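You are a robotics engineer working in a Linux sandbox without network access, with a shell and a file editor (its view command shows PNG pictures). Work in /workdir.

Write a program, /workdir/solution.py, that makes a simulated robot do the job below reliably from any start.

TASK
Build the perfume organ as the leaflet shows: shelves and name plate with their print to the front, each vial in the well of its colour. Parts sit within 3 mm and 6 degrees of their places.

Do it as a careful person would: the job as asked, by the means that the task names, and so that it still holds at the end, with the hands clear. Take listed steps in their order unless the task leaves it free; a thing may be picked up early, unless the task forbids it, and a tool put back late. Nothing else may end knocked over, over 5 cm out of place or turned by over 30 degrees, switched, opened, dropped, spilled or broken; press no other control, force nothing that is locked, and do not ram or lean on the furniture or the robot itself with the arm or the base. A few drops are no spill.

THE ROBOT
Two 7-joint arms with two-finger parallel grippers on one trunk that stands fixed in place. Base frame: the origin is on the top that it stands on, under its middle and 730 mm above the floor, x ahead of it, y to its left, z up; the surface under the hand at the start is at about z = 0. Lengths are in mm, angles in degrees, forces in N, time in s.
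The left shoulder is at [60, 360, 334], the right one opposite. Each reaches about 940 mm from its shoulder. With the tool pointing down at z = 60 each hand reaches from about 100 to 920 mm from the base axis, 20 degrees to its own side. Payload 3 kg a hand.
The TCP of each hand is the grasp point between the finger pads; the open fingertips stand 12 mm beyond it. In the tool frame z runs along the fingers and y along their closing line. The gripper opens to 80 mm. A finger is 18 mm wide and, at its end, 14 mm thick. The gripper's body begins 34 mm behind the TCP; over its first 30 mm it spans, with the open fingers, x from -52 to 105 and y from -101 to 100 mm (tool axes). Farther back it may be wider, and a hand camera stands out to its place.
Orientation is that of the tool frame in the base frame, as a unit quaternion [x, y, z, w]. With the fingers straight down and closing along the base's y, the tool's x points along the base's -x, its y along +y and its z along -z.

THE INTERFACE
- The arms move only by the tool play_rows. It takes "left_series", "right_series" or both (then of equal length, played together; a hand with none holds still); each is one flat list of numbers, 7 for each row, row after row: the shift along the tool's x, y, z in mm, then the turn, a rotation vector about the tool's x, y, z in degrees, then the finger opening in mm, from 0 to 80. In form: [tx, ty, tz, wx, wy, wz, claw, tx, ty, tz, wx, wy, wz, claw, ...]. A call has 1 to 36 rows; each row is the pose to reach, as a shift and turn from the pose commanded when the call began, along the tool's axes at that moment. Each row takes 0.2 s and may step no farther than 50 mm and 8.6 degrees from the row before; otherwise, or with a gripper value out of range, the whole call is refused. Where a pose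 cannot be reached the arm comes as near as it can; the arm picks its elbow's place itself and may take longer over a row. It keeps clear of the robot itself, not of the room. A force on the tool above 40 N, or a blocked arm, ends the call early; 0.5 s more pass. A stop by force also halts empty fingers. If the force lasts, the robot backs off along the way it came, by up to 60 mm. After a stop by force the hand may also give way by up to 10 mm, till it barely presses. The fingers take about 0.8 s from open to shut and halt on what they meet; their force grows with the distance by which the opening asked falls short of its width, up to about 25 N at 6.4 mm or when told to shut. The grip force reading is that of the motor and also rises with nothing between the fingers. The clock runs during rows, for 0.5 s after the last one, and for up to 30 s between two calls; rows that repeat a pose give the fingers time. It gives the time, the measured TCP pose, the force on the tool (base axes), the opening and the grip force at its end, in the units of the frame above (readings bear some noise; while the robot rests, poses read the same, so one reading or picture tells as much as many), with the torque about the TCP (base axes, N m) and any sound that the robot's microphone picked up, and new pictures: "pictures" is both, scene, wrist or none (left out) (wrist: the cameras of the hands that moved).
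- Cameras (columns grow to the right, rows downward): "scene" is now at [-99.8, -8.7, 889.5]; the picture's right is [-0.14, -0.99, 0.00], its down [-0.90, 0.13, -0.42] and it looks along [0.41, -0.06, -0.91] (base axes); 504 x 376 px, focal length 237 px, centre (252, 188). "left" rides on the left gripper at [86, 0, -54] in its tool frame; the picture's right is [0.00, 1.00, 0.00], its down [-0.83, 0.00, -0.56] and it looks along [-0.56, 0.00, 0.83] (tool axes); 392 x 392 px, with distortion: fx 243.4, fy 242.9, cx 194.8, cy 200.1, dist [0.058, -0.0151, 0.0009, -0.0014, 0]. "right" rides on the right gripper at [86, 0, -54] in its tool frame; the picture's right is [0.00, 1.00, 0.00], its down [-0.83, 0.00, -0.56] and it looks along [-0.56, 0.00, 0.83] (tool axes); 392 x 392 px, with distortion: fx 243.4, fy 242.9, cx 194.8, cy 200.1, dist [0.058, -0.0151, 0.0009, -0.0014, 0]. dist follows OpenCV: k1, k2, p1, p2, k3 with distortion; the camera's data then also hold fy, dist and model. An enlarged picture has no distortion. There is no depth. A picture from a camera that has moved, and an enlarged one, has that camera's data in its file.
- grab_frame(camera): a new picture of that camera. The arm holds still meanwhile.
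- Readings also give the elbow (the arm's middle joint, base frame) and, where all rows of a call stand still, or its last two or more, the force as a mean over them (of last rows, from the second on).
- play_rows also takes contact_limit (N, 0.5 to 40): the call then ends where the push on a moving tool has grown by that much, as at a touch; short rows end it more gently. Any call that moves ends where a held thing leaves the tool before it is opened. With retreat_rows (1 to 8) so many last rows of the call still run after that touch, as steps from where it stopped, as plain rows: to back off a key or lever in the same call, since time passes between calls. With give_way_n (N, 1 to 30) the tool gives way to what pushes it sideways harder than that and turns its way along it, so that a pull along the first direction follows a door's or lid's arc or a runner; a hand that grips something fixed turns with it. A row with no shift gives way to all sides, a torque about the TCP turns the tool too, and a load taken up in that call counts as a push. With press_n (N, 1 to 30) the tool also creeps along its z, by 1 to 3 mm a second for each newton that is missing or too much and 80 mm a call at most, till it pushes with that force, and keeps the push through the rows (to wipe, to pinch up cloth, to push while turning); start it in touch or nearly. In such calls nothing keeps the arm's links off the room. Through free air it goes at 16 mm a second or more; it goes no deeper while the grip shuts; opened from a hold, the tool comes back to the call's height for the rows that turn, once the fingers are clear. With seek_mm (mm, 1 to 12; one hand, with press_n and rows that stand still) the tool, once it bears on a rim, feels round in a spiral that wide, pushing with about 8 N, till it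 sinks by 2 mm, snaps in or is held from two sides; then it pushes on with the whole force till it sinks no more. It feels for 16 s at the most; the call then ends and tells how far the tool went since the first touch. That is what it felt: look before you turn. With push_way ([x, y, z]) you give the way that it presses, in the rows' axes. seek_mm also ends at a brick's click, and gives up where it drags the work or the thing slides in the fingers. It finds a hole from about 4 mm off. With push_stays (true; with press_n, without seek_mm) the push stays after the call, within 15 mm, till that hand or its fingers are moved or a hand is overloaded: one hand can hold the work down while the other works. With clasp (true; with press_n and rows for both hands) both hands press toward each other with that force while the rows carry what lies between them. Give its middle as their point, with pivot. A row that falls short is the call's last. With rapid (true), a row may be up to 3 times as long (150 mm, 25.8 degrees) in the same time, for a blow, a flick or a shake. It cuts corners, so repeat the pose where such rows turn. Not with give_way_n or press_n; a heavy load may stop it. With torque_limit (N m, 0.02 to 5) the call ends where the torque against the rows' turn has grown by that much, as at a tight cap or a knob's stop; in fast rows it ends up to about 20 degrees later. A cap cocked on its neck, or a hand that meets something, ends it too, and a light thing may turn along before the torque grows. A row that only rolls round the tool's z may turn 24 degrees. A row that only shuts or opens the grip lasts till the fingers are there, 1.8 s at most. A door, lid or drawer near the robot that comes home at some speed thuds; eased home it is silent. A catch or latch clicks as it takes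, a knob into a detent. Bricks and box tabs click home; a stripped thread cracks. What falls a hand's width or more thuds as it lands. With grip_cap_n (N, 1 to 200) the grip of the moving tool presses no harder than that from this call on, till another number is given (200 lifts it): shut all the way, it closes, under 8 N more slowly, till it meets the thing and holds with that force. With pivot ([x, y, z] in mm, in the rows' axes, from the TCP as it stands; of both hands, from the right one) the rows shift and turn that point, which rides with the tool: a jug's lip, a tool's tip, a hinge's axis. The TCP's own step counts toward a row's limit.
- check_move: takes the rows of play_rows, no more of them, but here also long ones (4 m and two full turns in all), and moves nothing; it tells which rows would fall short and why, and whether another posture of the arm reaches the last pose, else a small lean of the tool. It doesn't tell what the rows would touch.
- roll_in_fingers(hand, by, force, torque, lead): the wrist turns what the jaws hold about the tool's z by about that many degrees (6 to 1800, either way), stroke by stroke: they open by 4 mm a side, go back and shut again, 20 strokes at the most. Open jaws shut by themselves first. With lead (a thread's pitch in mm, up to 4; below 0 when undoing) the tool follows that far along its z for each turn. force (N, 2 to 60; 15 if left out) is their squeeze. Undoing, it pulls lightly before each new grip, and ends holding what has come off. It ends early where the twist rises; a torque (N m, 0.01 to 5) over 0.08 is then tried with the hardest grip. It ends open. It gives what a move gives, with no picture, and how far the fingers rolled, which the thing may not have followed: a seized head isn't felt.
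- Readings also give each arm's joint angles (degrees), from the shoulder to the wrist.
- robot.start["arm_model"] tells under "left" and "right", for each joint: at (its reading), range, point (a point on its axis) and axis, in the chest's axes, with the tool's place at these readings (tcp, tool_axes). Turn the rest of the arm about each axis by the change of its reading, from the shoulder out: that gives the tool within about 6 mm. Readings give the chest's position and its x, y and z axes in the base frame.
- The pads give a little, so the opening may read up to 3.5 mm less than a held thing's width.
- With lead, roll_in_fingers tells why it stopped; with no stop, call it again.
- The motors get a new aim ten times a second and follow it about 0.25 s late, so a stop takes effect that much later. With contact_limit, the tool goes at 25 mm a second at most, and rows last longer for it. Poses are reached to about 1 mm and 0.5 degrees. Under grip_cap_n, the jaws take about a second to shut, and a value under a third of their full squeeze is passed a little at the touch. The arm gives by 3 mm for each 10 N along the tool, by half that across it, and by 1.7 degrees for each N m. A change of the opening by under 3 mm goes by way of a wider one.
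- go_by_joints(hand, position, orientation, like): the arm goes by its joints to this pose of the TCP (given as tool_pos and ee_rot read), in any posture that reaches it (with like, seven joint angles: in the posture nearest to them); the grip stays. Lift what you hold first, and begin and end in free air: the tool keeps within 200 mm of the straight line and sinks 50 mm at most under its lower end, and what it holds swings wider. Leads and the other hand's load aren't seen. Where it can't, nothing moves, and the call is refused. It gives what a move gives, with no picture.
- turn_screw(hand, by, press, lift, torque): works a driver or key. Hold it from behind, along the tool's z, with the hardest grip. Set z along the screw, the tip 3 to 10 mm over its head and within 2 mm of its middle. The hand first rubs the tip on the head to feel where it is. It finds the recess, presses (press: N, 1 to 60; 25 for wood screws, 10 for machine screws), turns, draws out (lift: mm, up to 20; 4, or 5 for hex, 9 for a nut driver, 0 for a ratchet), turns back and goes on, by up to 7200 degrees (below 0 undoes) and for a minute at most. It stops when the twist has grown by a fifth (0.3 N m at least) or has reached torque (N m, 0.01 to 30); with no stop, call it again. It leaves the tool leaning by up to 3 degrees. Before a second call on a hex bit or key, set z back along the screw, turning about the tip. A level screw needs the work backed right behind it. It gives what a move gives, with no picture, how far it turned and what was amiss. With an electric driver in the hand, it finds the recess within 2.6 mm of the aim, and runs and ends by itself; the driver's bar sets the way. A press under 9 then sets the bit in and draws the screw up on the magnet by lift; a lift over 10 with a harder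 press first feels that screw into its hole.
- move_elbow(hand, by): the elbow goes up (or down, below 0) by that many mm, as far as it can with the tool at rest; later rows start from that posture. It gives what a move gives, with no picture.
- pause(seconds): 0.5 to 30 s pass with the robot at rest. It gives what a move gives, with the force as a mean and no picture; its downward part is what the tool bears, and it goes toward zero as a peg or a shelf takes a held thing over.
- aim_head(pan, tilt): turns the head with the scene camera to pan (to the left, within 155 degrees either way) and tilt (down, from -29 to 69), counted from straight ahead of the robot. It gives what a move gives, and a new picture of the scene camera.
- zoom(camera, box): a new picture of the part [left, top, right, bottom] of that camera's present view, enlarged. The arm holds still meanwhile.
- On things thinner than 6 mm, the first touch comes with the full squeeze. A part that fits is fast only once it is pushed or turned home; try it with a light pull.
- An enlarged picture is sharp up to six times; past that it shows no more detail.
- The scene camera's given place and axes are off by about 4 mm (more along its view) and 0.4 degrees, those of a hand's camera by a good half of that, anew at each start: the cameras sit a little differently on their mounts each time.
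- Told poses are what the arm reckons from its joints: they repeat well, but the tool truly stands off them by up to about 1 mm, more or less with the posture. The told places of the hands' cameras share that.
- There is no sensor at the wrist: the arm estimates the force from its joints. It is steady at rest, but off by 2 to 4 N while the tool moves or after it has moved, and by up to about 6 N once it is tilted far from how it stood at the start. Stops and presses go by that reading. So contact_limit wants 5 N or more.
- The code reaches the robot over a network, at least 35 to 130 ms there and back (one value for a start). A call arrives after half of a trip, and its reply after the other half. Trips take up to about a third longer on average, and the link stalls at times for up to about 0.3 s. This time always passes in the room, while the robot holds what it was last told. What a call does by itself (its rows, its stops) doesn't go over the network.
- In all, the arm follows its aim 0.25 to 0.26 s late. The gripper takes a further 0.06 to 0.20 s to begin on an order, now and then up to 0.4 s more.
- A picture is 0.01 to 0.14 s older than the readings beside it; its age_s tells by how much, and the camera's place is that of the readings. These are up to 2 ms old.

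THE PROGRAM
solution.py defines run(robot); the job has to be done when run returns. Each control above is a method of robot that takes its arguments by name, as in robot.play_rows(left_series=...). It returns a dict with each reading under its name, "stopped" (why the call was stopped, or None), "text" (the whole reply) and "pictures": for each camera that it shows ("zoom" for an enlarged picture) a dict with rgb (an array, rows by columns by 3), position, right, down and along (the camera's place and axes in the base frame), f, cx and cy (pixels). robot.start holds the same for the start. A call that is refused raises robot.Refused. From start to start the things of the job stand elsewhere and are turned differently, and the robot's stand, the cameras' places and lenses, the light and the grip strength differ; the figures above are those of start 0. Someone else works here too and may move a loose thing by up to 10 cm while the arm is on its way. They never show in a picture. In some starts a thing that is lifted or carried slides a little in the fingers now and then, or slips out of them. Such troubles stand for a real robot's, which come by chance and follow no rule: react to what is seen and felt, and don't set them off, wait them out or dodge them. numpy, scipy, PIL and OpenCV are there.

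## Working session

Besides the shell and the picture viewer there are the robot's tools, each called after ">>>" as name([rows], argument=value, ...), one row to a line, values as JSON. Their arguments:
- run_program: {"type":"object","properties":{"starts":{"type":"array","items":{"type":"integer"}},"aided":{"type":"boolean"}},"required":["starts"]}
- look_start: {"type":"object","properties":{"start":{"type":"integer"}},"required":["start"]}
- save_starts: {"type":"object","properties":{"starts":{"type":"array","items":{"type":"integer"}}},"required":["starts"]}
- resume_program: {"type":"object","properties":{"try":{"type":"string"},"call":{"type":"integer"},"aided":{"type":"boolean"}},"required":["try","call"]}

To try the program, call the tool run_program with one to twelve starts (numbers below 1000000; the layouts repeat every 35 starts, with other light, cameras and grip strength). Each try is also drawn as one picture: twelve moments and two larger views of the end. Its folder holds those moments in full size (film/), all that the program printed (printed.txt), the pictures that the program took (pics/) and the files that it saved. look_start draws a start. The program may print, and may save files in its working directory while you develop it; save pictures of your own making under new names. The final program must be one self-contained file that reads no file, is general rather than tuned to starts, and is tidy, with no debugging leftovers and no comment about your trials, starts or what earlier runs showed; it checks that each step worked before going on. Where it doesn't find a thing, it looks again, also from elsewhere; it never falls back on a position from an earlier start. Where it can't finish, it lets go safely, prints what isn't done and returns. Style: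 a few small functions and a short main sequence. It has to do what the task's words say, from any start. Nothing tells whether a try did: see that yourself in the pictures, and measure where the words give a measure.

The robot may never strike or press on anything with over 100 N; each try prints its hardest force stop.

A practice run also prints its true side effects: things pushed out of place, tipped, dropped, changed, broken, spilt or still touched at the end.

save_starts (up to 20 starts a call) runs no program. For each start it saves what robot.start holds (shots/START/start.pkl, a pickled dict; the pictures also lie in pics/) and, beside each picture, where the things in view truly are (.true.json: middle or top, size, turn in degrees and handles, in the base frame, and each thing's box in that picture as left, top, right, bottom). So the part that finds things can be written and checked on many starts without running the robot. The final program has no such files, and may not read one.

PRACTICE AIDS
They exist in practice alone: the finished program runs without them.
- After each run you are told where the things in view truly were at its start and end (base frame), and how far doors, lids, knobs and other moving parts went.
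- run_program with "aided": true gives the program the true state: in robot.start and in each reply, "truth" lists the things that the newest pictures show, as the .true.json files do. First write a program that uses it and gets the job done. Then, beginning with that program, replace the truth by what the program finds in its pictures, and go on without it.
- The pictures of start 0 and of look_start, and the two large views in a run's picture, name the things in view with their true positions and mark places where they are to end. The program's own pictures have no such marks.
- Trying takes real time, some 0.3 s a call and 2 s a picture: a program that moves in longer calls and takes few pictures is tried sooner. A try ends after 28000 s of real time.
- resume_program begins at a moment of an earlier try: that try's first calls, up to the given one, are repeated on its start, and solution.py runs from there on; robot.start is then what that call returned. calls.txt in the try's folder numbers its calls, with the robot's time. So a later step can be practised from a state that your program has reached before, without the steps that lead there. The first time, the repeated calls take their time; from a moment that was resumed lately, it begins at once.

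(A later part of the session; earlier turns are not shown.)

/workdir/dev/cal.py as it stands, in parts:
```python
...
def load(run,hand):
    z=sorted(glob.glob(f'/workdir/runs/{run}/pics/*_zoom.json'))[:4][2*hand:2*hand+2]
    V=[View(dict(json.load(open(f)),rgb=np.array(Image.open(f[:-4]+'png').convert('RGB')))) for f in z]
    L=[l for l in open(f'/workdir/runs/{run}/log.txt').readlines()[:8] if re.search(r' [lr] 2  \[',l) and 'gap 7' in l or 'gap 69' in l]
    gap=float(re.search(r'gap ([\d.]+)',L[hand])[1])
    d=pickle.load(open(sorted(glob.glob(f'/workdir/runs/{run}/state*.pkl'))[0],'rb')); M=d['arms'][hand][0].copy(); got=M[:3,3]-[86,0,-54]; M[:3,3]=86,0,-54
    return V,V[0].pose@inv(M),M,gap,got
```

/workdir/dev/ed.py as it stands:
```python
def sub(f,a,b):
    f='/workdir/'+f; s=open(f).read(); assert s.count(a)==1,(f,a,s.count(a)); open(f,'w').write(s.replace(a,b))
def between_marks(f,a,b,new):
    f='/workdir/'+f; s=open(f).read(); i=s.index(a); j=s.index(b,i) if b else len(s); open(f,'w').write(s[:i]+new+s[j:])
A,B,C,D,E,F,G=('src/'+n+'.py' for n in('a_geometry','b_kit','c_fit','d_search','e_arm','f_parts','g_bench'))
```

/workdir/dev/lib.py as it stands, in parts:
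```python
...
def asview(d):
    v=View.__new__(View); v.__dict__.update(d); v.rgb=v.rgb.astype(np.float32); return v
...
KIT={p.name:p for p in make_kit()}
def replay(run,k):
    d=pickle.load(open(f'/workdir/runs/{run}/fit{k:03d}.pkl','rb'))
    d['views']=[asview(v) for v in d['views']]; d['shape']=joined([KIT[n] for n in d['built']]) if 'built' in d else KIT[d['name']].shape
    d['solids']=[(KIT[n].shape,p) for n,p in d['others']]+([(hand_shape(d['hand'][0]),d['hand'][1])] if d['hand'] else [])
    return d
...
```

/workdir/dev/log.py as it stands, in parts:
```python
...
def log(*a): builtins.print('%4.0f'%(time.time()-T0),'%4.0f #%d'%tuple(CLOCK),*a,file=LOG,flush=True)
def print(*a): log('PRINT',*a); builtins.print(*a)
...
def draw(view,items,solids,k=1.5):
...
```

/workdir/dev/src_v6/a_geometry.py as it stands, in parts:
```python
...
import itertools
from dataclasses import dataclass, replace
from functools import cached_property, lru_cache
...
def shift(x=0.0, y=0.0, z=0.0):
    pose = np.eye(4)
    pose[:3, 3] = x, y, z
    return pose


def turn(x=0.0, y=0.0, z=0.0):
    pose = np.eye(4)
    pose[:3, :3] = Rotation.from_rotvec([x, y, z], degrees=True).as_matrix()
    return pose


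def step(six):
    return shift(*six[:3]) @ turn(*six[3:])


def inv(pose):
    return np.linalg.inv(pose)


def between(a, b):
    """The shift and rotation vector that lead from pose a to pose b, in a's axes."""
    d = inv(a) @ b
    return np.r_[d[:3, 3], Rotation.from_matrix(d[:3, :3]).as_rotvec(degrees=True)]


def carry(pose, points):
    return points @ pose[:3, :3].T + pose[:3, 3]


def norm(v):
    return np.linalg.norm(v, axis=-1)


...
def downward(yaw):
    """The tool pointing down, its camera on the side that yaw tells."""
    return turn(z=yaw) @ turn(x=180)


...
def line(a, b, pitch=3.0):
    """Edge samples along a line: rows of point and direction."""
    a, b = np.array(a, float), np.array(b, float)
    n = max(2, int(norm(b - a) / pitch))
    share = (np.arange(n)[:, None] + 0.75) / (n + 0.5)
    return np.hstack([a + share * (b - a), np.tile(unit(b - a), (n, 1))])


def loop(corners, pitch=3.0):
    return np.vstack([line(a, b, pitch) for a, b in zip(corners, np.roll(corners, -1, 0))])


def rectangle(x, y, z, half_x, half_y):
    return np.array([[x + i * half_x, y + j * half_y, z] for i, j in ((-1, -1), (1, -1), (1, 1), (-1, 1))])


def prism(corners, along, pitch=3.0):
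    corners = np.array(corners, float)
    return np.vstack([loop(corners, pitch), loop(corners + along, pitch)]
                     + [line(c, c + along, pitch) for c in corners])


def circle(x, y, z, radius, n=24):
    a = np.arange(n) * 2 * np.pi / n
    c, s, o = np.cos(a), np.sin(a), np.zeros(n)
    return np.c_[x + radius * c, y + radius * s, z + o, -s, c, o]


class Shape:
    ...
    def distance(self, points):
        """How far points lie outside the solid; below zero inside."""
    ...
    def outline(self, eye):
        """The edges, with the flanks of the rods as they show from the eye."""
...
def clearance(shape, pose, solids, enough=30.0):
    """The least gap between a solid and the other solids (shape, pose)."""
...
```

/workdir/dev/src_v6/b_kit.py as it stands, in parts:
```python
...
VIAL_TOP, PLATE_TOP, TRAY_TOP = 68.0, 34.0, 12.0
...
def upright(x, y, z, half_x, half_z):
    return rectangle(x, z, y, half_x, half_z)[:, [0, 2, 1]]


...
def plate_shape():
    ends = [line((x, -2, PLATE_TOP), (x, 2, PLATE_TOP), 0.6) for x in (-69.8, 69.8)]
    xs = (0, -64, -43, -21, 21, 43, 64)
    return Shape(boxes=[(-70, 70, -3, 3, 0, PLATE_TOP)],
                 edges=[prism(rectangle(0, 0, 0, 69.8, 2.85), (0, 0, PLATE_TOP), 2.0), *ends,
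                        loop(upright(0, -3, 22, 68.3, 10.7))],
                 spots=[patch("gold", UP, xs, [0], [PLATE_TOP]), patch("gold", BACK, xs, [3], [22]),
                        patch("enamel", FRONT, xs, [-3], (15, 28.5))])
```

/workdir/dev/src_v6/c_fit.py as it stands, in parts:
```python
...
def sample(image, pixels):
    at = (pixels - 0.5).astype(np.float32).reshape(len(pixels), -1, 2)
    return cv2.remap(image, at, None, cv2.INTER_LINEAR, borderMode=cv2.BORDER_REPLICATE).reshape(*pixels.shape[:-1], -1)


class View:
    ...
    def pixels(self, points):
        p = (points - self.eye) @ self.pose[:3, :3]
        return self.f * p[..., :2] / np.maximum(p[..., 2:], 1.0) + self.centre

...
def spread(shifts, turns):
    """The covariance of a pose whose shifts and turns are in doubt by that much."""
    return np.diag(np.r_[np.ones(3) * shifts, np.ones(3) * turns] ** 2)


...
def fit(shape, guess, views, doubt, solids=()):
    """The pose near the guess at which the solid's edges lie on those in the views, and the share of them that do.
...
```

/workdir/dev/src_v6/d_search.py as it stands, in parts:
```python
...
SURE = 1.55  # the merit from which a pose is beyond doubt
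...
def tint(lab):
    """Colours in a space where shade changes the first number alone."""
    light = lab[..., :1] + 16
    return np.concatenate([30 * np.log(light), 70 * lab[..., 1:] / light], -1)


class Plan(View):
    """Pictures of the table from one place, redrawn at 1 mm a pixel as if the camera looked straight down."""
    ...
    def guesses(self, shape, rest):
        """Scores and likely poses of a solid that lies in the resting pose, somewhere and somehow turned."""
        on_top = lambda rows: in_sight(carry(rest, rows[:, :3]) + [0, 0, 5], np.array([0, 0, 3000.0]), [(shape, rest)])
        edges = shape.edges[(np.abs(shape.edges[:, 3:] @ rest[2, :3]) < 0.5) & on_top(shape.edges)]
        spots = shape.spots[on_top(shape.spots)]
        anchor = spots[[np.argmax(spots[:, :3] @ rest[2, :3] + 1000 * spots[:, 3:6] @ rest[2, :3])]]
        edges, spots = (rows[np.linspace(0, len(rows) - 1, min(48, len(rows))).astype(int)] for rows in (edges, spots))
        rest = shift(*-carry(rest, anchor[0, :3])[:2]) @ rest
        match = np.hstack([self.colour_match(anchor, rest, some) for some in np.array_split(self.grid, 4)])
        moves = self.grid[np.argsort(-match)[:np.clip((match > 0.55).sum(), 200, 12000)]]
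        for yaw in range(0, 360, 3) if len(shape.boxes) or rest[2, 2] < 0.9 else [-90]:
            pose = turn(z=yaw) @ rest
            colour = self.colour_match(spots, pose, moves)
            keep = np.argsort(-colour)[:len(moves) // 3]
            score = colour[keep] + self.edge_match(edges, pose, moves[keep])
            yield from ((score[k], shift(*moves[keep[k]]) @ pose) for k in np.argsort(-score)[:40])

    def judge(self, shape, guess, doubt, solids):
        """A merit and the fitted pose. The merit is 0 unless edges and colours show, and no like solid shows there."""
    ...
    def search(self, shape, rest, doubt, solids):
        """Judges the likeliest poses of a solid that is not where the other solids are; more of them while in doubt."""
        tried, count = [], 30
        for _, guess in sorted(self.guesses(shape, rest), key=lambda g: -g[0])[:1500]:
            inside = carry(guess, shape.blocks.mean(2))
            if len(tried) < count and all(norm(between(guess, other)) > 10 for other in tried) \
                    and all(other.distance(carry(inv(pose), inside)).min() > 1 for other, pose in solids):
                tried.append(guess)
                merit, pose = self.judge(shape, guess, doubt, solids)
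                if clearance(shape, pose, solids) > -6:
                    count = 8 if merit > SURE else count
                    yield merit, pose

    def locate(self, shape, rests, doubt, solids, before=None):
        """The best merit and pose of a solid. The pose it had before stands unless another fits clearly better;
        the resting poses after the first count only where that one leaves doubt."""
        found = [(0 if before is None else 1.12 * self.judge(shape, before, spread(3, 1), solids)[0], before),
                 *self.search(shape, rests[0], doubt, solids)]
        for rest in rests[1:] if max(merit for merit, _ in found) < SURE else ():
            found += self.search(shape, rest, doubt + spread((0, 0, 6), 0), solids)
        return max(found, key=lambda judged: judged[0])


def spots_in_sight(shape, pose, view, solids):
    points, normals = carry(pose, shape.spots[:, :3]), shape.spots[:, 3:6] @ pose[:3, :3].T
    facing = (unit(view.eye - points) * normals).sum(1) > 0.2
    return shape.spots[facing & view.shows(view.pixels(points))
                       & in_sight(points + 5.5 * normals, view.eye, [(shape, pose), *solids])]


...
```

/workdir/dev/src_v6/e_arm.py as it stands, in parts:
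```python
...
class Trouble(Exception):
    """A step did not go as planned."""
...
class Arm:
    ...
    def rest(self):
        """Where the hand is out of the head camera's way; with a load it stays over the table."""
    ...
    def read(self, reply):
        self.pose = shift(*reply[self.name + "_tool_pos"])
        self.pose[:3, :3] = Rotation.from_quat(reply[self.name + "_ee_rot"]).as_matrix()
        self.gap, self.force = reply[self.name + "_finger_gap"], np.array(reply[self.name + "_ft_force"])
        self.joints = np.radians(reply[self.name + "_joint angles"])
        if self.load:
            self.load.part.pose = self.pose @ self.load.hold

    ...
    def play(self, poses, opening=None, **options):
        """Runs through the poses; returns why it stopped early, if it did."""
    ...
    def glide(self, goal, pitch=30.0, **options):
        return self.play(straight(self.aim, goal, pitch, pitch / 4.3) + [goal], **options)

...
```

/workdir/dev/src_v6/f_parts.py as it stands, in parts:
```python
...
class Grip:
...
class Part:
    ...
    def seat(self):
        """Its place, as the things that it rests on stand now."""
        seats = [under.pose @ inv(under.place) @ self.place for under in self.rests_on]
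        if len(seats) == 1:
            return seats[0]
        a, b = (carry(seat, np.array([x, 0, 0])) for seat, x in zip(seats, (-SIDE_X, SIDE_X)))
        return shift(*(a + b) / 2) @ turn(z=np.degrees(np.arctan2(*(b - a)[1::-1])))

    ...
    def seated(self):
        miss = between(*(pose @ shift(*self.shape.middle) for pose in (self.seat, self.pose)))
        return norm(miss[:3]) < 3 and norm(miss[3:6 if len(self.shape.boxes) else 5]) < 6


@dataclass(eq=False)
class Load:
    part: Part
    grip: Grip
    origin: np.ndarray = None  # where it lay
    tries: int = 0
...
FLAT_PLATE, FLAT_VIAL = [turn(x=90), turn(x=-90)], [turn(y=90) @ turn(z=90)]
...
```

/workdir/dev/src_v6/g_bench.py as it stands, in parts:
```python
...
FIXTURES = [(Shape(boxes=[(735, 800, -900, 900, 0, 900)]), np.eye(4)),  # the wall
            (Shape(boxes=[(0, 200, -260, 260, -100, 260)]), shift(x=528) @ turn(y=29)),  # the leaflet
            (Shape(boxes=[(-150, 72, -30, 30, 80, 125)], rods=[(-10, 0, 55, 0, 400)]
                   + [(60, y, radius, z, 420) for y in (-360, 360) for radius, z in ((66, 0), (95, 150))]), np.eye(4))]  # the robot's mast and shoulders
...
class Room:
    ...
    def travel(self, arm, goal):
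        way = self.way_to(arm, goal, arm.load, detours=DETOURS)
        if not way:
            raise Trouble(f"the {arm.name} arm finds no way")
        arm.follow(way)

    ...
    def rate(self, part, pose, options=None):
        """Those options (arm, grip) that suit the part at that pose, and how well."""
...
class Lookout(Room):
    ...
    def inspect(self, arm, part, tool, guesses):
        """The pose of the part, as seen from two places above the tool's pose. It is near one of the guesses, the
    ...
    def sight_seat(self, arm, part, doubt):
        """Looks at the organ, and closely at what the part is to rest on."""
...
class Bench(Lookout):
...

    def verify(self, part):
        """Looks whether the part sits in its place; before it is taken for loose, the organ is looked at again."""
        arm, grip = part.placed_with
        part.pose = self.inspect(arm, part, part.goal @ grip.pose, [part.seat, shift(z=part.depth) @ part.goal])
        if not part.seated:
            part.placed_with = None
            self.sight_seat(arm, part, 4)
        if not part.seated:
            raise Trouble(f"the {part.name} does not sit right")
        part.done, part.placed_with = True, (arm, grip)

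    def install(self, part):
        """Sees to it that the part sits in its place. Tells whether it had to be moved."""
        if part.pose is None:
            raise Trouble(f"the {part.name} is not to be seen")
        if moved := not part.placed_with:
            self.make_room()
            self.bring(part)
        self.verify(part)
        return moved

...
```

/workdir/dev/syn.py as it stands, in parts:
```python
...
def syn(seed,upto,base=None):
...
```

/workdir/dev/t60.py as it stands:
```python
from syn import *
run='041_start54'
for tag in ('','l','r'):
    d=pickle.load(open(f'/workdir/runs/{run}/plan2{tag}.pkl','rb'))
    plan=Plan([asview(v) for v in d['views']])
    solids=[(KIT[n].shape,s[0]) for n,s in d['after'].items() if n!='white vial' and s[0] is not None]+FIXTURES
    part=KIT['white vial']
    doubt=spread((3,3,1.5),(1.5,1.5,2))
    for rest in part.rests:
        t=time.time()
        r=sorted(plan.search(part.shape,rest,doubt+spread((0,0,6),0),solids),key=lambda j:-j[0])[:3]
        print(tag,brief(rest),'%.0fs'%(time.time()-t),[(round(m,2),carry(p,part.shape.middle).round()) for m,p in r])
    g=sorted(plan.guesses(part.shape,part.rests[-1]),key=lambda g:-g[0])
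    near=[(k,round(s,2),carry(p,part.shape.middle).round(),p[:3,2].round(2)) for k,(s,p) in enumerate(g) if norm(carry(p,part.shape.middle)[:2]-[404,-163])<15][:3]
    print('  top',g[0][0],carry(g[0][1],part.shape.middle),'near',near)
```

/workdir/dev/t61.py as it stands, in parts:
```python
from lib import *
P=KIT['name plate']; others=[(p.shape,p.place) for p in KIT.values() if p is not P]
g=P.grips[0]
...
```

```bash
cd /workdir/dev; cat > t62.py <<'E'
from lib import *
import re
P=KIT['name plate']
def variant(kind):
    ends = [line((x, -2, PLATE_TOP), (x, 2, PLATE_TOP), 0.6) for x in (-69.8, 69.8)]
    fr=loop(upright(0, -3, 22, 68.3, 10.7))
    if kind==1: fr=fr[fr[:,2]>12]
    if kind==2: fr=fr[fr[:,2]>32]
    if kind==3: fr=fr[:0]
    s=plate_shape(); s.edges=np.vstack([prism(rectangle(0, 0, 0, 69.8, 2.85), (0, 0, PLATE_TOP), 2.0), *ends,fr]); return s
V=[variant(k) for k in range(4)]
top=shift(z=PLATE_TOP)
for run in sorted(glob.glob('/workdir/runs/03[689]*')+glob.glob('/workdir/runs/04[01]*')):
    run=run.split('/')[-1]; L=open(f'/workdir/runs/{run}/log.txt').read()
    ks=[int(k) for k in re.findall(r'fit (\d+) name plate',L)]
    for k in ks[-2:-1]:
        d=replay(run,k)
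        if len(d['views'])<2: continue
        out=''
        for s in V:
            p,sh=fit(s,d['guess'],d['views'],d['doubt'],d['solids']); m=between(d['guess']@top,p@top)
            out+=' | %.2f y%5.1f z%5.1f r%5.1f'%(sh,m[1],m[2],m[3])
        print(run.ljust(12),out)
E
python3 t62.py
```

```text
036_start0    | 0.91 y  0.3 z  0.1 r  3.8 | 0.93 y  0.3 z -0.0 r -0.4 | 0.91 y  0.3 z  0.0 r -0.7 | 0.96 y  0.3 z -0.1 r -0.4
036_start10   | 0.89 y -2.0 z -0.4 r  3.7 | 0.96 y -1.9 z -0.4 r  0.1 | 0.93 y -1.9 z -0.4 r  0.2 | 0.93 y -2.0 z -0.4 r  0.3
036_start14   | 0.92 y -1.5 z -0.0 r  3.2 | 0.98 y -1.5 z -0.0 r  1.2 | 0.96 y -1.5 z -0.0 r  0.8 | 0.97 y -1.5 z -0.1 r  0.8
036_start15   | 0.86 y -1.5 z  0.6 r  3.2 | 0.85 y -1.5 z  0.4 r -1.8 | 0.86 y -1.6 z  0.5 r -0.2 | 0.92 y -1.6 z  0.4 r -0.2
036_start17   | 0.96 y  0.3 z -0.4 r  4.2 | 0.99 y  0.3 z -0.4 r  1.8 | 0.96 y  0.3 z -0.4 r  1.5 | 0.97 y  0.3 z -0.5 r  1.3
036_start18   | 0.96 y -2.1 z -0.6 r  3.7 | 1.00 y -2.1 z -0.6 r -0.7 | 0.98 y -2.1 z -0.6 r  1.5 | 0.99 y -2.1 z -0.7 r  1.4
036_start19   | 0.92 y -2.6 z  0.2 r  4.9 | 0.98 y -2.6 z  0.1 r  5.4 | 0.97 y -2.6 z  0.2 r  5.3 | 0.96 y -2.6 z -0.0 r  5.3
036_start4    | 0.92 y -1.5 z  2.0 r  3.4 | 0.95 y -1.5 z  2.0 r  0.6 | 0.94 y -1.5 z  2.0 r  0.5 | 0.97 y -1.5 z  1.9 r -0.1
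036_start5    | 0.91 y -1.2 z  0.2 r  3.3 | 0.94 y -1.2 z  0.2 r -0.1 | 0.93 y -1.2 z  0.2 r  1.3 | 0.97 y -1.2 z  0.1 r  1.2
036_start6    | 0.93 y -1.7 z -0.3 r  3.0 | 0.95 y -1.7 z -0.3 r -1.5 | 0.93 y -1.7 z -0.3 r -0.0 | 0.98 y -1.7 z -0.4 r -0.1
036_start8    | 0.95 y -2.3 z -0.0 r  3.7 | 0.98 y -2.2 z -0.0 r  1.8 | 0.97 y -2.2 z -0.0 r  2.2 | 0.98 y -2.3 z -0.1 r  2.1
040_start11   | 0.97 y  0.1 z -0.2 r  3.8 | 0.99 y  0.1 z -0.2 r  0.7 | 0.98 y  0.1 z -0.2 r  0.1 | 0.99 y  0.1 z -0.3 r  0.1
040_start18   | 0.96 y  0.3 z -0.3 r  4.4 | 1.00 y  0.3 z -0.3 r  1.7 | 1.00 y  0.3 z -0.3 r  2.1 | 1.00 y  0.3 z -0.4 r  1.9
040_start36   | 0.92 y  0.4 z  0.1 r  3.6 | 0.94 y  0.4 z  0.1 r -0.9 | 0.91 y  0.4 z  0.1 r -0.9 | 0.96 y  0.4 z -0.0 r -0.9
040_start38   | 0.94 y  0.4 z  0.4 r  1.4 | 0.94 y  0.4 z  0.4 r  0.3 | 0.95 y  0.4 z  0.4 r  2.8 | 1.00 y  0.4 z  0.3 r  0.2
040_start47   | 0.95 y  0.1 z -0.1 r  3.7 | 0.96 y  0.1 z -0.0 r -0.1 | 0.95 y  0.1 z -0.0 r  0.3 | 0.97 y  0.1 z -0.1 r -0.2
040_start48   | 0.92 y -0.4 z -0.3 r  3.6 | 0.94 y -0.4 z -0.3 r -0.7 | 0.94 y -0.4 z -0.3 r  0.6 | 0.99 y -0.4 z -0.4 r  0.5
040_start54   | 0.91 y  0.3 z -0.5 r  3.5 | 0.92 y  0.4 z -0.6 r -0.6 | 0.90 y  0.3 z -0.6 r -0.6 | 0.96 y  0.3 z -0.7 r -0.6
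040_start8    | 0.94 y -0.0 z -0.4 r  3.9 | 0.98 y -0.0 z -0.3 r  2.0 | 0.98 y -0.0 z -0.3 r  2.6 | 0.99 y -0.0 z -0.5 r  2.6
041_start18   | 0.97 y  0.2 z -0.6 r  4.1 | 0.99 y  0.2 z -0.5 r  1.3 | 0.98 y  0.2 z -0.6 r  2.3 | 0.99 y  0.2 z -0.7 r  2.2
041_start36   | 0.95 y -2.8 z  0.3 r  4.7 | 0.97 y -2.8 z  0.3 r  5.1 | 0.96 y -2.8 z  0.3 r  5.4 | 0.95 y -2.8 z  0.2 r  5.1
041_start37   | 0.95 y -0.0 z -0.5 r  3.1 | 0.99 y -0.0 z -0.5 r  0.2 | 0.96 y -0.0 z -0.5 r  0.9 | 0.95 y -0.0 z -0.6 r  0.6
041_start39   | 0.93 y -0.6 z -0.1 r  3.6 | 0.96 y -0.6 z -0.1 r  0.2 | 0.94 y -0.6 z -0.1 r  0.1 | 0.98 y -0.6 z -0.2 r -0.2
041_start40   | 0.95 y -2.4 z  0.0 r  7.9 | 0.97 y -2.4 z -0.0 r  4.6 | 0.97 y -2.4 z  0.1 r  4.9 | 0.96 y -2.4 z -0.1 r  4.7
041_start41   | 0.94 y -3.0 z  0.4 r  5.1 | 0.98 y -3.0 z  0.4 r  5.3 | 0.98 y -3.0 z  0.4 r  5.5 | 0.97 y -3.1 z  0.2 r  5.5
041_start42   | 0.97 y  1.0 z -0.1 r  3.3 | 0.99 y  1.0 z -0.1 r  1.4 | 0.99 y  1.0 z -0.2 r  3.0 | 0.98 y  1.0 z -0.2 r  3.1
041_start44   | 0.98 y -2.8 z -0.9 r  4.8 | 0.97 y -2.7 z -0.9 r  4.2 | 0.97 y -2.7 z -0.9 r  4.6 | 0.96 y -2.8 z -1.0 r  4.5
041_start51   | 0.94 y -0.8 z  0.8 r  3.6 | 0.97 y -0.8 z  0.8 r  2.1 | 0.97 y -0.8 z  0.8 r  1.9 | 0.98 y -0.8 z  0.7 r  2.0
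```

```bash
cd /workdir; for f in $(grep -l -E "left the tool|has slipped|lies badly" runs/0[234]*/log.txt); do echo "== $f"; grep -E -B3 "^.{0,20}   [lr] .*left the tool" $f | grep -v "^--" | cut -c1-130 | head -8; grep -E "PRINT.*(has slipped|lies badly)" $f; done 2>/dev/null | head -80; grep -h "NOTE.* vial \[" runs/0[34]*/log.txt | awk '$(NF-1)+0>40' | wc -l;  grep "NOTE.* vial \[" runs/0[34]*/log.txt | grep -E " [4-9][0-9]\.[0-9 ]*\] False" | cut -c1-130
```

```text
== runs/022_start10/log.txt
 611  395 #324     l 2  [293.8, -270.1, 72.6] gap 20.1 F [-0.3, -1.2, -1.0]  err [ 0.9 -0.4  0.2]
 615  397 #325     l 6  [293.7, -269.6, 102.7] gap 14.6 F [-0.7, -1.0, -0.7]  err [0.3 0.3 0.2]
 615  397 #325 put left
 616  398 #327     l 10  [319.2, -246.3, 117.0] gap 0.0 F [0.2, 0.1, -0.1] stopped in row 3 (left hand): the held thing left the t
== runs/024_start10/log.txt
1090  722 #617 PRINT the name plate lies badly in the hand
== runs/024_start6/log.txt
 420  276 #153 PRINT the cream shelf has slipped
 555  377 #215 PRINT the rose shelf has slipped
1421  958 #704 PRINT the name plate lies badly in the hand
== runs/027_start8/log.txt
 855  629 #514 PRINT the red vial lies badly in the hand
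== runs/033_start15/log.txt
 356  173 #121 PRINT the cream shelf lies badly in the hand
== runs/033_start5/log.txt
 659  346 #213 PRINT the rose shelf lies badly in the hand
1098  553 #344 PRINT the rose shelf lies badly in the hand
== runs/033_start7/log.txt
 877  427 #287 PRINT the rose shelf lies badly in the hand
== runs/036_start10/log.txt
 790  295 #189     r 2  [246.8, -22.1, 19.4] gap 27.0 F [-0.6, -0.8, 0.8]  err [-0.   0.4  0. ]  
 793  297 #190     r 7  [246.7, -22.8, 49.4] gap 27.0 F [-1.4, -0.1, -2.5]  err [-0.1 -0.5  0. ]  
 793  297 #190 put right
 796  299 #192     r 8  [399.8, 34.3, 160.2] gap 0.0 F [-1.0, -1.0, -1.7] stopped in row 8 (right hand): the held thing left the t
== runs/036_start11/log.txt
 903  358 #261     r 2  [340.9, 229.1, 31.7] gap 27.0 F [1.1, 0.8, 1.4]  err [ 0.3 -0.1  0.1]  
 906  360 #262     r 7  [340.8, 229.4, 61.9] gap 27.0 F [1.3, 1.7, -2.5]  err [0.  0.2 0.3]  
 906  360 #262 put right
 909  362 #264     r 18  [348.7, 189.2, 136.9] gap 0.0 F [0.2, 0.5, 0.4] stopped in row 7 (right hand): the held thing left the to
== runs/036_start18/log.txt
1491  573 #291     l 2  [150.1, 149.9, 17.4] gap 41.6 F [-2.2, -0.2, -1.8]  err [-0.1  0.  -0.2]  
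1495  575 #292     l 7  [150.1, 150.1, 47.5] gap 41.6 F [-1.8, 0.1, -4.5]  err [-0.   0.2  0. ]  
1495  575 #292 set_down left
1504  579 #294     l 20  [175.2, -91.7, 146.9] gap 0.0 F [-0.6, -0.8, -0.9] stopped in row 17 (left hand): the held thing left the
== runs/036_start6/log.txt
 942  349 #245     r 2  [333.5, 271.4, 30.7] gap 27.0 F [0.1, 0.2, 0.5]  err [-0.  -0.4 -0. ]  
 945  351 #246     r 7  [333.6, 271.1, 60.8] gap 0.0 F [0.2, 1.2, -0.5]  err [ 0.1 -0.5  0.1]  
 945  351 #246 PRINT the teal shelf has slipped
 946  352 #247     r 2  [333.6, 271.1, 60.6] gap 0.0 F [0.3, 1.5, -0.2] stopped in row 1 (right hand): the held thing left the too
 945  351 #246 PRINT the teal shelf has slipped
== runs/040_start11/log.txt
 495  213 #149     l 2  [281.7, 395.7, 33.3] gap 41.8 F [0.0, -1.1, 1.1]  err [-0.3 -0.1  0. ]  
 499  215 #150     l 7  [282.6, 395.4, 62.9] gap 41.8 F [0.9, -4.6, -0.1]  err [ 0.7 -0.4 -0.4]  
 499  215 #150 set_down left
 506  219 #152     l 22  [314.4, 259.9, 83.9] gap 0.0 F [-0.9, -2.5, 1.9] stopped in row 15 (left hand): the held thing left the t
== runs/040_start36/log.txt
1318  822 #712 PRINT the name plate lies badly in the hand
== runs/040_start54/log.txt
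 609  306 #222     r 5  [317.4, 269.8, 52.0] gap 42.0 F [-1.1, -0.3, -0.3]  err [-0.4  0.   0. ]  
 611  308 #223     r 7 {'contact_limit': 7} [317.8, 270.2, 38.1] gap 42.0 F [-0.3, 0.3, 1.5]  err [0.1 0.4 0.1]  
 612  309 #224     r 2  [317.9, 269.7, 38.2] gap 26.9 F [-0.2, 0.2, -0.4]  err [ 0.2 -0.3  0.2]  
 615  311 #225     r 7  [318.0, 269.6, 68.2] gap 0.0 F [-0.1, -0.4, -1.2] stopped in row 7 (right hand): the held thing left the t
== runs/041_start40/log.txt
 762  518 #363     l 5  [437.3, -295.9, 86.2] gap 34.2 F [-1.2, -0.7, 1.5]  err [ 0.1 -0.2 -0.4]  
 764  520 #364     l 7 {'contact_limit': 7} [437.9, -295.5, 73.1] gap 34.2 F [-1.5, -0.3, 1.2]  err [0.6 0.2 0.5]  
 765  522 #365     l 2  [437.9, -295.5, 73.1] gap 20.2 F [-1.7, -0.1, 1.1]  err [0.3 0.1 0.3]  
 767  524 #366     l 7  [437.6, -295.8, 102.5] gap 0.0 F [0.0, 1.1, -1.3] stopped in row 7 (left hand): the held thing left the to
== runs/041_start54/log.txt
 906  631 #505     l 2  [360.0, -259.1, 73.2] gap 20.4 F [-1.0, -0.5, 1.7]  err [-0.   0.2 -0. ]  
 908  633 #506     l 7  [360.6, -259.0, 103.3] gap 20.4 F [-2.1, -2.1, 0.2]  err [0.6 0.2 0.1]  
 908  633 #506 put left
 910  636 #508     l 8  [415.5, -99.6, 182.4] gap 0.0 F [0.2, -1.0, 1.2] stopped in row 8 (left hand): the held thing left the too
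0
```

```bash
cd /workdir; python3 - <<'E'
import cv2
im=cv2.imread('start0/pics/000_scene.png'); print(im.shape)
E
ls runs/002_start1/pics runs/003_start0/pics 2>/dev/null | head -30; ls pics | head
```

```text
(376, 504, 3)
runs/002_start1/pics:
000_left.json
000_left.png
000_right.json
000_right.png
000_scene.json
000_scene.png

runs/003_start0/pics:
000_left.json
000_left.png
000_right.json
000_right.png
000_scene.json
000_scene.png
001_zoom.json
001_zoom.png
002_zoom.json
002_zoom.png
003_zoom.json
003_zoom.png
004_zoom.json
004_zoom.png
005_zoom.json
005_zoom.png
006_zoom.json
006_zoom.png
007_zoom.json
007_zoom.png
008_zoom.json
```

```bash
cd /workdir; ls runs/001* runs/002_start1 2>/dev/null| head; python3 - <<'E'
import cv2,glob,numpy as np
f=sorted(glob.glob('runs/041_start36/pics/*zoom.png'))
print(len(f),f[:16])
ims=[cv2.imread(x) for x in f[4:8]]
print([i.shape for i in ims])
cv2.imwrite('dev/m.png',np.vstack([np.hstack([ims[3],ims[2]]),np.hstack([ims[1],ims[0]])]))
E
```

```text
runs/002_start1:
pics
153 ['runs/041_start36/pics/007_zoom.png', 'runs/041_start36/pics/009_zoom.png', 'runs/041_start36/pics/015_zoom.png', 'runs/041_start36/pics/017_zoom.png', 'runs/041_start36/pics/018_zoom.png', 'runs/041_start36/pics/019_zoom.png', 'runs/041_start36/pics/020_zoom.png', 'runs/041_start36/pics/021_zoom.png', 'runs/041_start36/pics/027_zoom.png', 'runs/041_start36/pics/031_zoom.png', 'runs/041_start36/pics/036_zoom.png', 'runs/041_start36/pics/037_zoom.png', 'runs/041_start36/pics/038_zoom.png', 'runs/041_start36/pics/039_zoom.png', 'runs/041_start36/pics/048_zoom.png', 'runs/041_start36/pics/053_zoom.png']
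[(376, 504, 3), (376, 504, 3), (376, 504, 3), (376, 504, 3)]
```

View /workdir/dev/m.png

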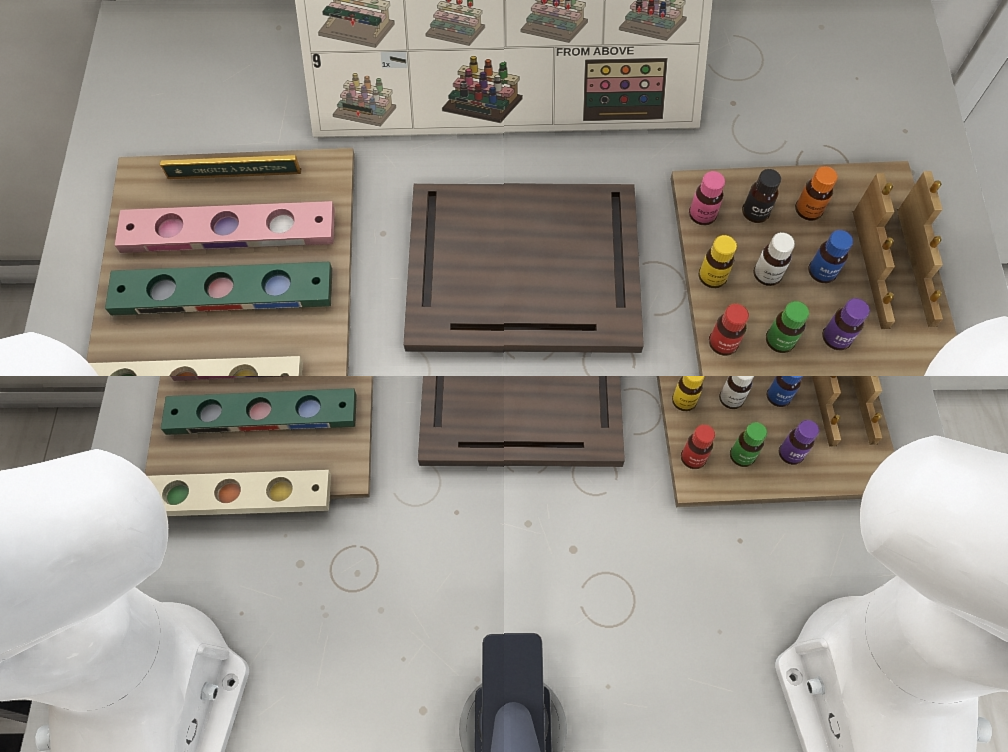

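```bash
cd /workdir/dev; cat > e52.py <<'E'
from ed import *
# plate: no lower frame line, lean check, straightening
sub(B,'''    xs = (0, -64, -43, -21, 21, 43, 64)
''','''    xs, frame = (0, -64, -43, -21, 21, 43, 64), loop(upright(0, -3, 22, 68.3, 10.7))
''')
sub(B,'''(0, 0, PLATE_TOP), 2.0), *ends,
                        loop(upright(0, -3, 22, 68.3, 10.7))],''','''(0, 0, PLATE_TOP), 2.0), *ends, frame[frame[:, 2] > 12]],''')
sub(F,'''        return norm(miss[:3]) < 3 and norm(miss[3:6 if len(self.shape.boxes) else 5]) < 6
''','''        return norm(miss[:3]) < 3 and norm(miss[3:6 if len(self.shape.boxes) else 5]) < 6

    @property
    def leans(self):
        """Whether it is the name plate and has stayed tipped in its slot."""
        x, y, z = between(*(pose @ shift(z=PLATE_TOP) for pose in (self.seat, self.pose)))[:3]
        return any(self.entry) and abs(x) < 2 and 1.6 < np.hypot(y, z) < 9
''')
between_marks(G,'    def verify(self, part):','    def install(self','''    def straighten(self, arm, part, corner):
        """Stands the name plate upright in its slot, between fingers that do not quite close on it."""
        grip = next(grip for grip in part.grips if grip.corner is corner)
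        tool, further = (part.seat @ shift(y=y) @ step(part.entry) @ grip.pose for y in (2.5, 5.5))
        self.travel(arm, tool @ shift(z=-45))
        if not (arm.glide(tool @ shift(z=-14), 10) or arm.glide(tool, 2.5, contact_limit=7)):
            arm.play([further] * 3, grip.width + 3)
        arm.glide(arm.aim @ shift(z=-30), 6)

    def verify(self, part, nudges=3):
        """Looks whether the part sits in its place; before it is taken for loose, the organ is looked at again."""
        arm, grip = part.placed_with
        arm.opening = grip.opening
        part.pose = self.inspect(arm, part, part.goal @ grip.pose, [part.seat, shift(z=part.depth) @ part.goal])
        if part.leans or not part.seated:
            part.placed_with = None
            self.sight_seat(arm, part, 4)
        if part.leans and nudges:
            self.straighten(arm, part, grip.corner)
            part.placed_with = arm, grip
            return self.verify(part, nudges - 1)
        if not part.seated:
            raise Trouble(f"the {part.name} does not sit right")
        part.done, part.placed_with = True, (arm, grip)

''')
# search: flanks count, doubt in the room's axes
sub(D,'''        edges = shape.edges[(np.abs(shape.edges[:, 3:] @ rest[2, :3]) < 0.5) & on_top(shape.edges)]
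''','''        edges = shape.outline(carry(inv(rest), np.array([1, 0, 3000.0])))
        edges = edges[(np.abs(edges[:, 3:] @ rest[2, :3]) < 0.5) & on_top(edges)]
''')
E
python3 e52.py && python3 t60.py
```

```text
 [0. 0. 8. 0. 0. 0.] 1s [(np.float64(1.25), array([ 53., 260.,  42.])), (np.float64(0.0), array([  50., -257.,   43.])), (np.float64(0.0), array([ 28., 264.,  43.]))]
 [ 0.  0. 20.  0.  0.  0.] 1s [(np.float64(1.22), array([ 51., 257.,  53.])), (np.float64(0.0), array([  49., -253.,   53.])), (np.float64(0.0), array([ 569., -461.,   54.]))]
 [ 0.  0. 22. 90. 90.  0.] 7s [(np.float64(1.12), array([  39., -275.,   23.])), (np.float64(1.08), array([ 407., -164.,   20.])), (np.float64(0.0), array([285., 400.,  22.]))]
  top 0.8970824709113717 [277.5 400.6  22. ] near [(52, np.float64(0.84), array([ 410., -162.,   22.]), array([0.45, 0.89, 0.  ])), (110, np.float64(0.83), array([ 410., -162.,   22.]), array([0.5 , 0.87, 0.  ])), (1057, np.float64(0.78), array([ 409., -162.,   22.]), array([0.54, 0.84, 0.  ]))]
l [0. 0. 8. 0. 0. 0.] 1s [(np.float64(0.0), array([455., 463.,  42.])), (np.float64(0.0), array([430., 459.,  42.])), (np.float64(0.0), array([ 177., -303.,   42.]))]
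l [ 0.  0. 20.  0.  0.  0.] 1s [(np.float64(0.0), array([430., 459.,  54.])), (np.float64(0.0), array([409., 448.,  54.])), (np.float64(0.0), array([442., 457.,  54.]))]
l [ 0.  0. 22. 90. 90.  0.] 7s [(np.float64(0.0), array([ 453., -389.,   22.])), (np.float64(0.0), array([ 452., -382.,   24.])), (np.float64(0.0), array([ 457., -394.,   26.]))]
  top 1.1274931324270985 [ 452.6 -389.5   22. ] near []
r [0. 0. 8. 0. 0. 0.] 0s [(np.float64(1.45), array([ 439., -459.,   42.])), (np.float64(0.0), array([ 457., -459.,   42.])), (np.float64(0.0), array([ 463., -450.,   42.]))]
r [ 0.  0. 20.  0.  0.  0.] 0s [(np.float64(1.38), array([ 438., -460.,   54.])), (np.float64(0.0), array([ 460., -456.,   54.])), (np.float64(0.0), array([ 465., -442.,   56.]))]
r [ 0.  0. 22. 90. 90.  0.] 8s [(np.float64(0.0), array([ 290., -136.,   21.])), (np.float64(0.0), array([488., 372.,  22.])), (np.float64(0.0), array([ 290., -146.,   19.]))]
  top 1.026986800233923 [ 288.22 -135.37   22.  ] near [(435, np.float64(0.87), array([ 403., -168.,   22.]), array([0.54, 0.84, 0.  ])), (544, np.float64(0.86), array([ 403., -168.,   22.]), array([0.59, 0.81, 0.  ])), (669, np.float64(0.85), array([ 404., -168.,   22.]), array([0.5 , 0.87, 0.  ]))]
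```

```bash
cd /workdir/dev; cat > t63.py <<'E'
from syn import *
run='041_start54'; ims=[]
part=KIT['white vial']
for tag in ('','l','r'):
    d=pickle.load(open(f'/workdir/runs/{run}/plan2{tag}.pkl','rb'))
    plan=Plan([asview(v) for v in d['views']])
    solids=[(KIT[n].shape,s[0]) for n,s in d['after'].items() if n!='white vial' and s[0] is not None]+FIXTURES
    g=shift(405,-163,21)@turn(z=58)@FLAT_VIAL[0]@shift(z=-34)
    for doubt in (spread((3,3,6),(1.5,1.5,2)),spread((3,5,3),(8,3,.1))):
        m,p=plan.judge(part.shape,g,doubt,solids); _,sh=fit(part.shape,g,[plan],doubt,solids)
        print(tag,round(m,2),round(sh,2),carry(p,part.shape.middle),p[:3,2])
    im=draw(plan,[(part.shape,p)],solids,k=5)
    sp=spots_in_sight(part.shape,p,plan,solids); px=plan.pixels(carry(p,sp[:,:3]))
    for q in px: cv2.circle(im,tuple((q*5).astype(int)),3,(0,0,255),-1)
    print(np.c_[sp[:,2],tint(sp[:,6:]),sample(plan.tints,px)].round(0))
    c=(plan.pixels(carry(p,part.shape.middle))*5).astype(int); ims.append(im[c[1]-200:c[1]+200,c[0]-230:c[0]+230])
cv2.imwrite('m.png',np.hstack(ims)[...,::-1])
E
python3 t63.py
```

```text
 0.0 0.48 [ 407.89 -164.08   22.27] [ 0.52  0.85 -0.01]
 1.58 0.88 [ 404.08 -163.41   21.47] [ 0.46  0.83 -0.3 ]
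[[ 60. 139.  -1.   0. 118.   0.   3.]
 [ 60. 139.  -1.   0. 123.   1.   3.]
 [ 60. 139.  -1.   0. 130.   1.   2.]
 [ 36. 139.  -1.   0. 125.   1.   3.]
 [ 36. 139.  -1.   0. 134.   0.   1.]
 [ 36. 139.  -1.   0. 138.   0.   1.]
 [ 46. 108.  18.  18. 113.   1.   1.]
 [ 46. 108.  18.  18.  95.  13.  15.]
 [ 46. 108.  18.  18. 107.   6.   8.]]
l 0.0 0.31 [ 401.91 -164.39   20.72] [0.53 0.85 0.  ]
l 0.0 0.3 [ 405.67 -163.13   21.34] [ 0.52  0.85 -0.01]Traceback (most recent call last):
  File "/workdir/dev/t63.py", line 15, in <module>
    print(np.c_[sp[:,2],tint(sp[:,6:]),sample(plan.tints,px)].round(0))
                                       ~~~~~~^^^^^^^^^^^^^^^
  File "/workdir/src/c_fit.py", line 6, in sample
    at = (pixels - 0.5).astype(np.float32).reshape(len(pixels), -1, 2)
ValueError: cannot reshape array of size 0 into shape (0,newaxis,2)
```

View /workdir/dev/m.png

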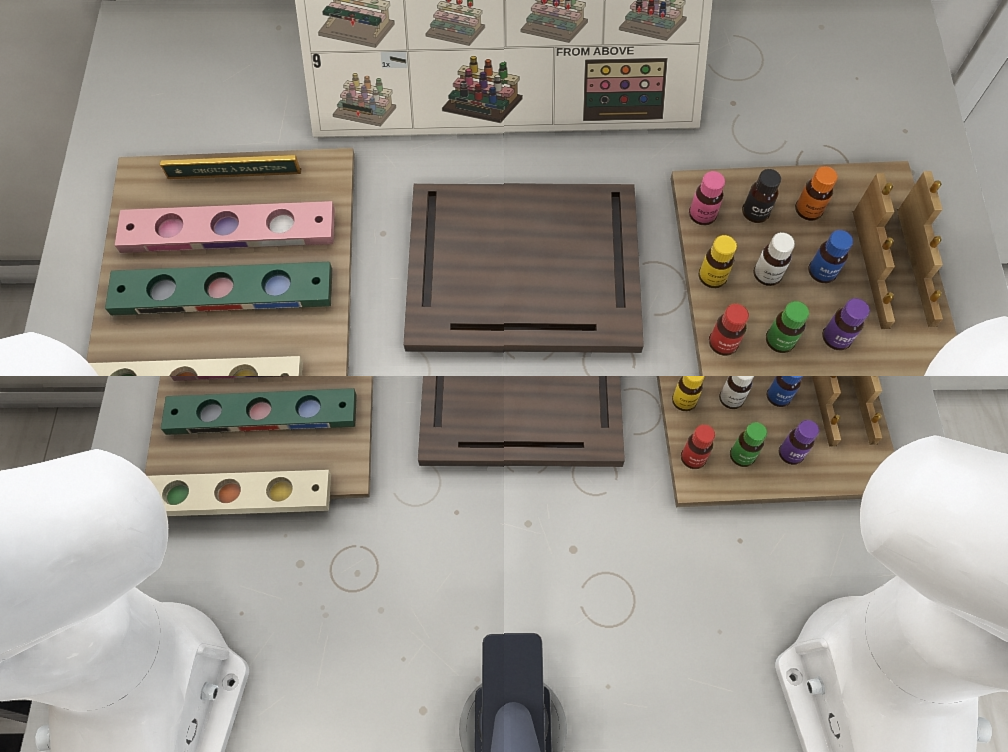

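```bash
cd /workdir/dev; cat > t64.py <<'E'
from syn import *
F=FLAT_VIAL[0]
def across(z,width,leans): return [Grip(shift(z=z)@inv(F)@shift(z=.3+abs(l)/9)@downward(y)@turn(y=l),width,width+12,0,homing=False) for y in (0,180) for l in leans]
FAM={'now':across(22,27.4,(0,-20,20)),'lean40':across(22,27.4,(-40,40)),'z10':across(11,27.4,(0,-20,20,-40,40)),'z34':across(34,27.4,(0,-20,20,-40,40)),
 'cap':across(60,21,(0,-20,20,-40,40)),
 'ends':[Grip(shift(z=34)@inv(F)@shift(z=.3+abs(l)/9)@downward(y)@turn(y=l),68,80,0,homing=False) for y in (90,-90) for l in (0,-20,20,-40,40)]}
def fallen(seed):
    r=np.random.default_rng(seed+1000); names=[n for n in KIT if 'vial' in n]
    b,p=syn(seed,names[r.integers(9)],r.uniform(320,380))
    a,z=p.pose[:3,3],p.seat[:3,3]; trays=b.plan.trays[:2]; others=b.solids(p)+FIXTURES
    def at(x,yaw,ground=None):
        on=any(sh.distance(carry(inv(po),np.array([[x[0],x[1],1.]])))[0]<0 for sh,po in trays)
        return shift(x[0],x[1],13.7+12*on)@turn(z=yaw)@F@shift(z=-34),on
    for _ in range(1000):
        x=(a+(z-a)*r.uniform(0,1))[:2]+r.normal(0,35,2); yaw=r.uniform(0,360); pose,on=at(x,yaw)
        if clearance(p.shape,pose,others+([] if on else trays))>-.1: break
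    d=np.array([-np.sin(np.radians(yaw)),np.cos(np.radians(yaw))])
    for k in range(int(r.exponential(30))):
        q,on=at(x+2*d,yaw)
        if clearance(p.shape,q,others+([] if on else trays))<-.1 or q[0,3]<130: break
        x=x+2*d; pose=q
    p.pose=pose; return b,p
if __name__=='__main__':
  R=[]
  for seed in range(int(sys.argv[1]),int(sys.argv[2])):
    b,p=fallen(seed); row=[]
    for free in (0,1):
        if free:
            for q in b.parts:
                if not q.done and q is not p: q.pose=None
        for n,gs in FAM.items(): p.grips=gs; row.append(len(b.rate(p,p.pose))>0)
    R.append(row)
  R=np.array(R).reshape(len(R),2,-1); print(list(FAM))
  for f in (0,1): print('alone',R[:,f].mean(0),'cumulative',np.maximum.accumulate(R[:,f],1).mean(0),'now+ends',(R[:,f,0]|R[:,f,-1]).mean(),'now+cap+ends',(R[:,f,0]|R[:,f,-1]|R[:,f,-2]).mean())
E
time python3 t64.py 0 100
```

```text
['now', 'lean40', 'z10', 'z34', 'cap', 'ends']
alone [0.39 0.23 0.41 0.43 0.31 0.46] cumulative [0.39 0.42 0.47 0.52 0.53 0.69] now+ends 0.63 now+cap+ends 0.65
alone [0.75 0.72 0.77 0.78 0.72 0.83] cumulative [0.75 0.8  0.81 0.82 0.83 0.94] now+ends 0.93 now+cap+ends 0.93
real	1m43.873s
user	1m43.695s
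sys	0m0.220s
```

```bash
cd /workdir/dev; cat > e53.py <<'E'
from ed import *
sub(A,'from dataclasses import dataclass, replace','from dataclasses import dataclass, field, replace')
# search
sub(D,'''                if clearance(shape, pose, solids) > -6:
''','''                borne = carry(pose, shape.corners)[:, 2].min() < 35
                if -6 < clearance(shape, pose, solids) < (np.inf if borne else 10):
''')
sub(D,'''        """Judges the likeliest poses of a solid that is not where the other solids are; more of them while in doubt."""
''','''        """Judges the likeliest poses of a solid, neither inside the other solids nor in the air; more of them while in doubt."""
''')
between_marks(D,'''        the resting poses after the first count only''','''        return max(found''','''        the resting poses are tried in turn while there is doubt."""
        found = [(0 if before is None else 1.12 * self.judge(shape, before, spread(3, 1), solids)[0], before),
                 *self.search(shape, rests[0], doubt, solids)]
        for rest in rests[1:]:
            if max(merit for merit, _ in found) < SURE or shape.boxes.size and found[0][0] < SURE > max(m for m, _ in first):
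                found += self.search(shape, rest, doubt + spread((0, 0, 6), 0) if abs(rest[2, 2]) > 0.5 else FALLEN, solids)
''')
E
sed -n '/def locate/,/return max/p' ../src/d_search.py
```

```text
    def locate(self, shape, rests, doubt, solids, before=None):
        """The best merit and pose of a solid. The pose it had before stands unless another fits clearly better;
        the resting poses after the first count only where that one leaves doubt."""
        found = [(0 if before is None else 1.12 * self.judge(shape, before, spread(3, 1), solids)[0], before),
                 *self.search(shape, rests[0], doubt, solids)]
        for rest in rests[1:] if max(merit for merit, _ in found) < SURE else ():
            found += self.search(shape, rest, doubt + spread((0, 0, 6), 0), solids)
        return max(found, key=lambda judged: judged[0])
```

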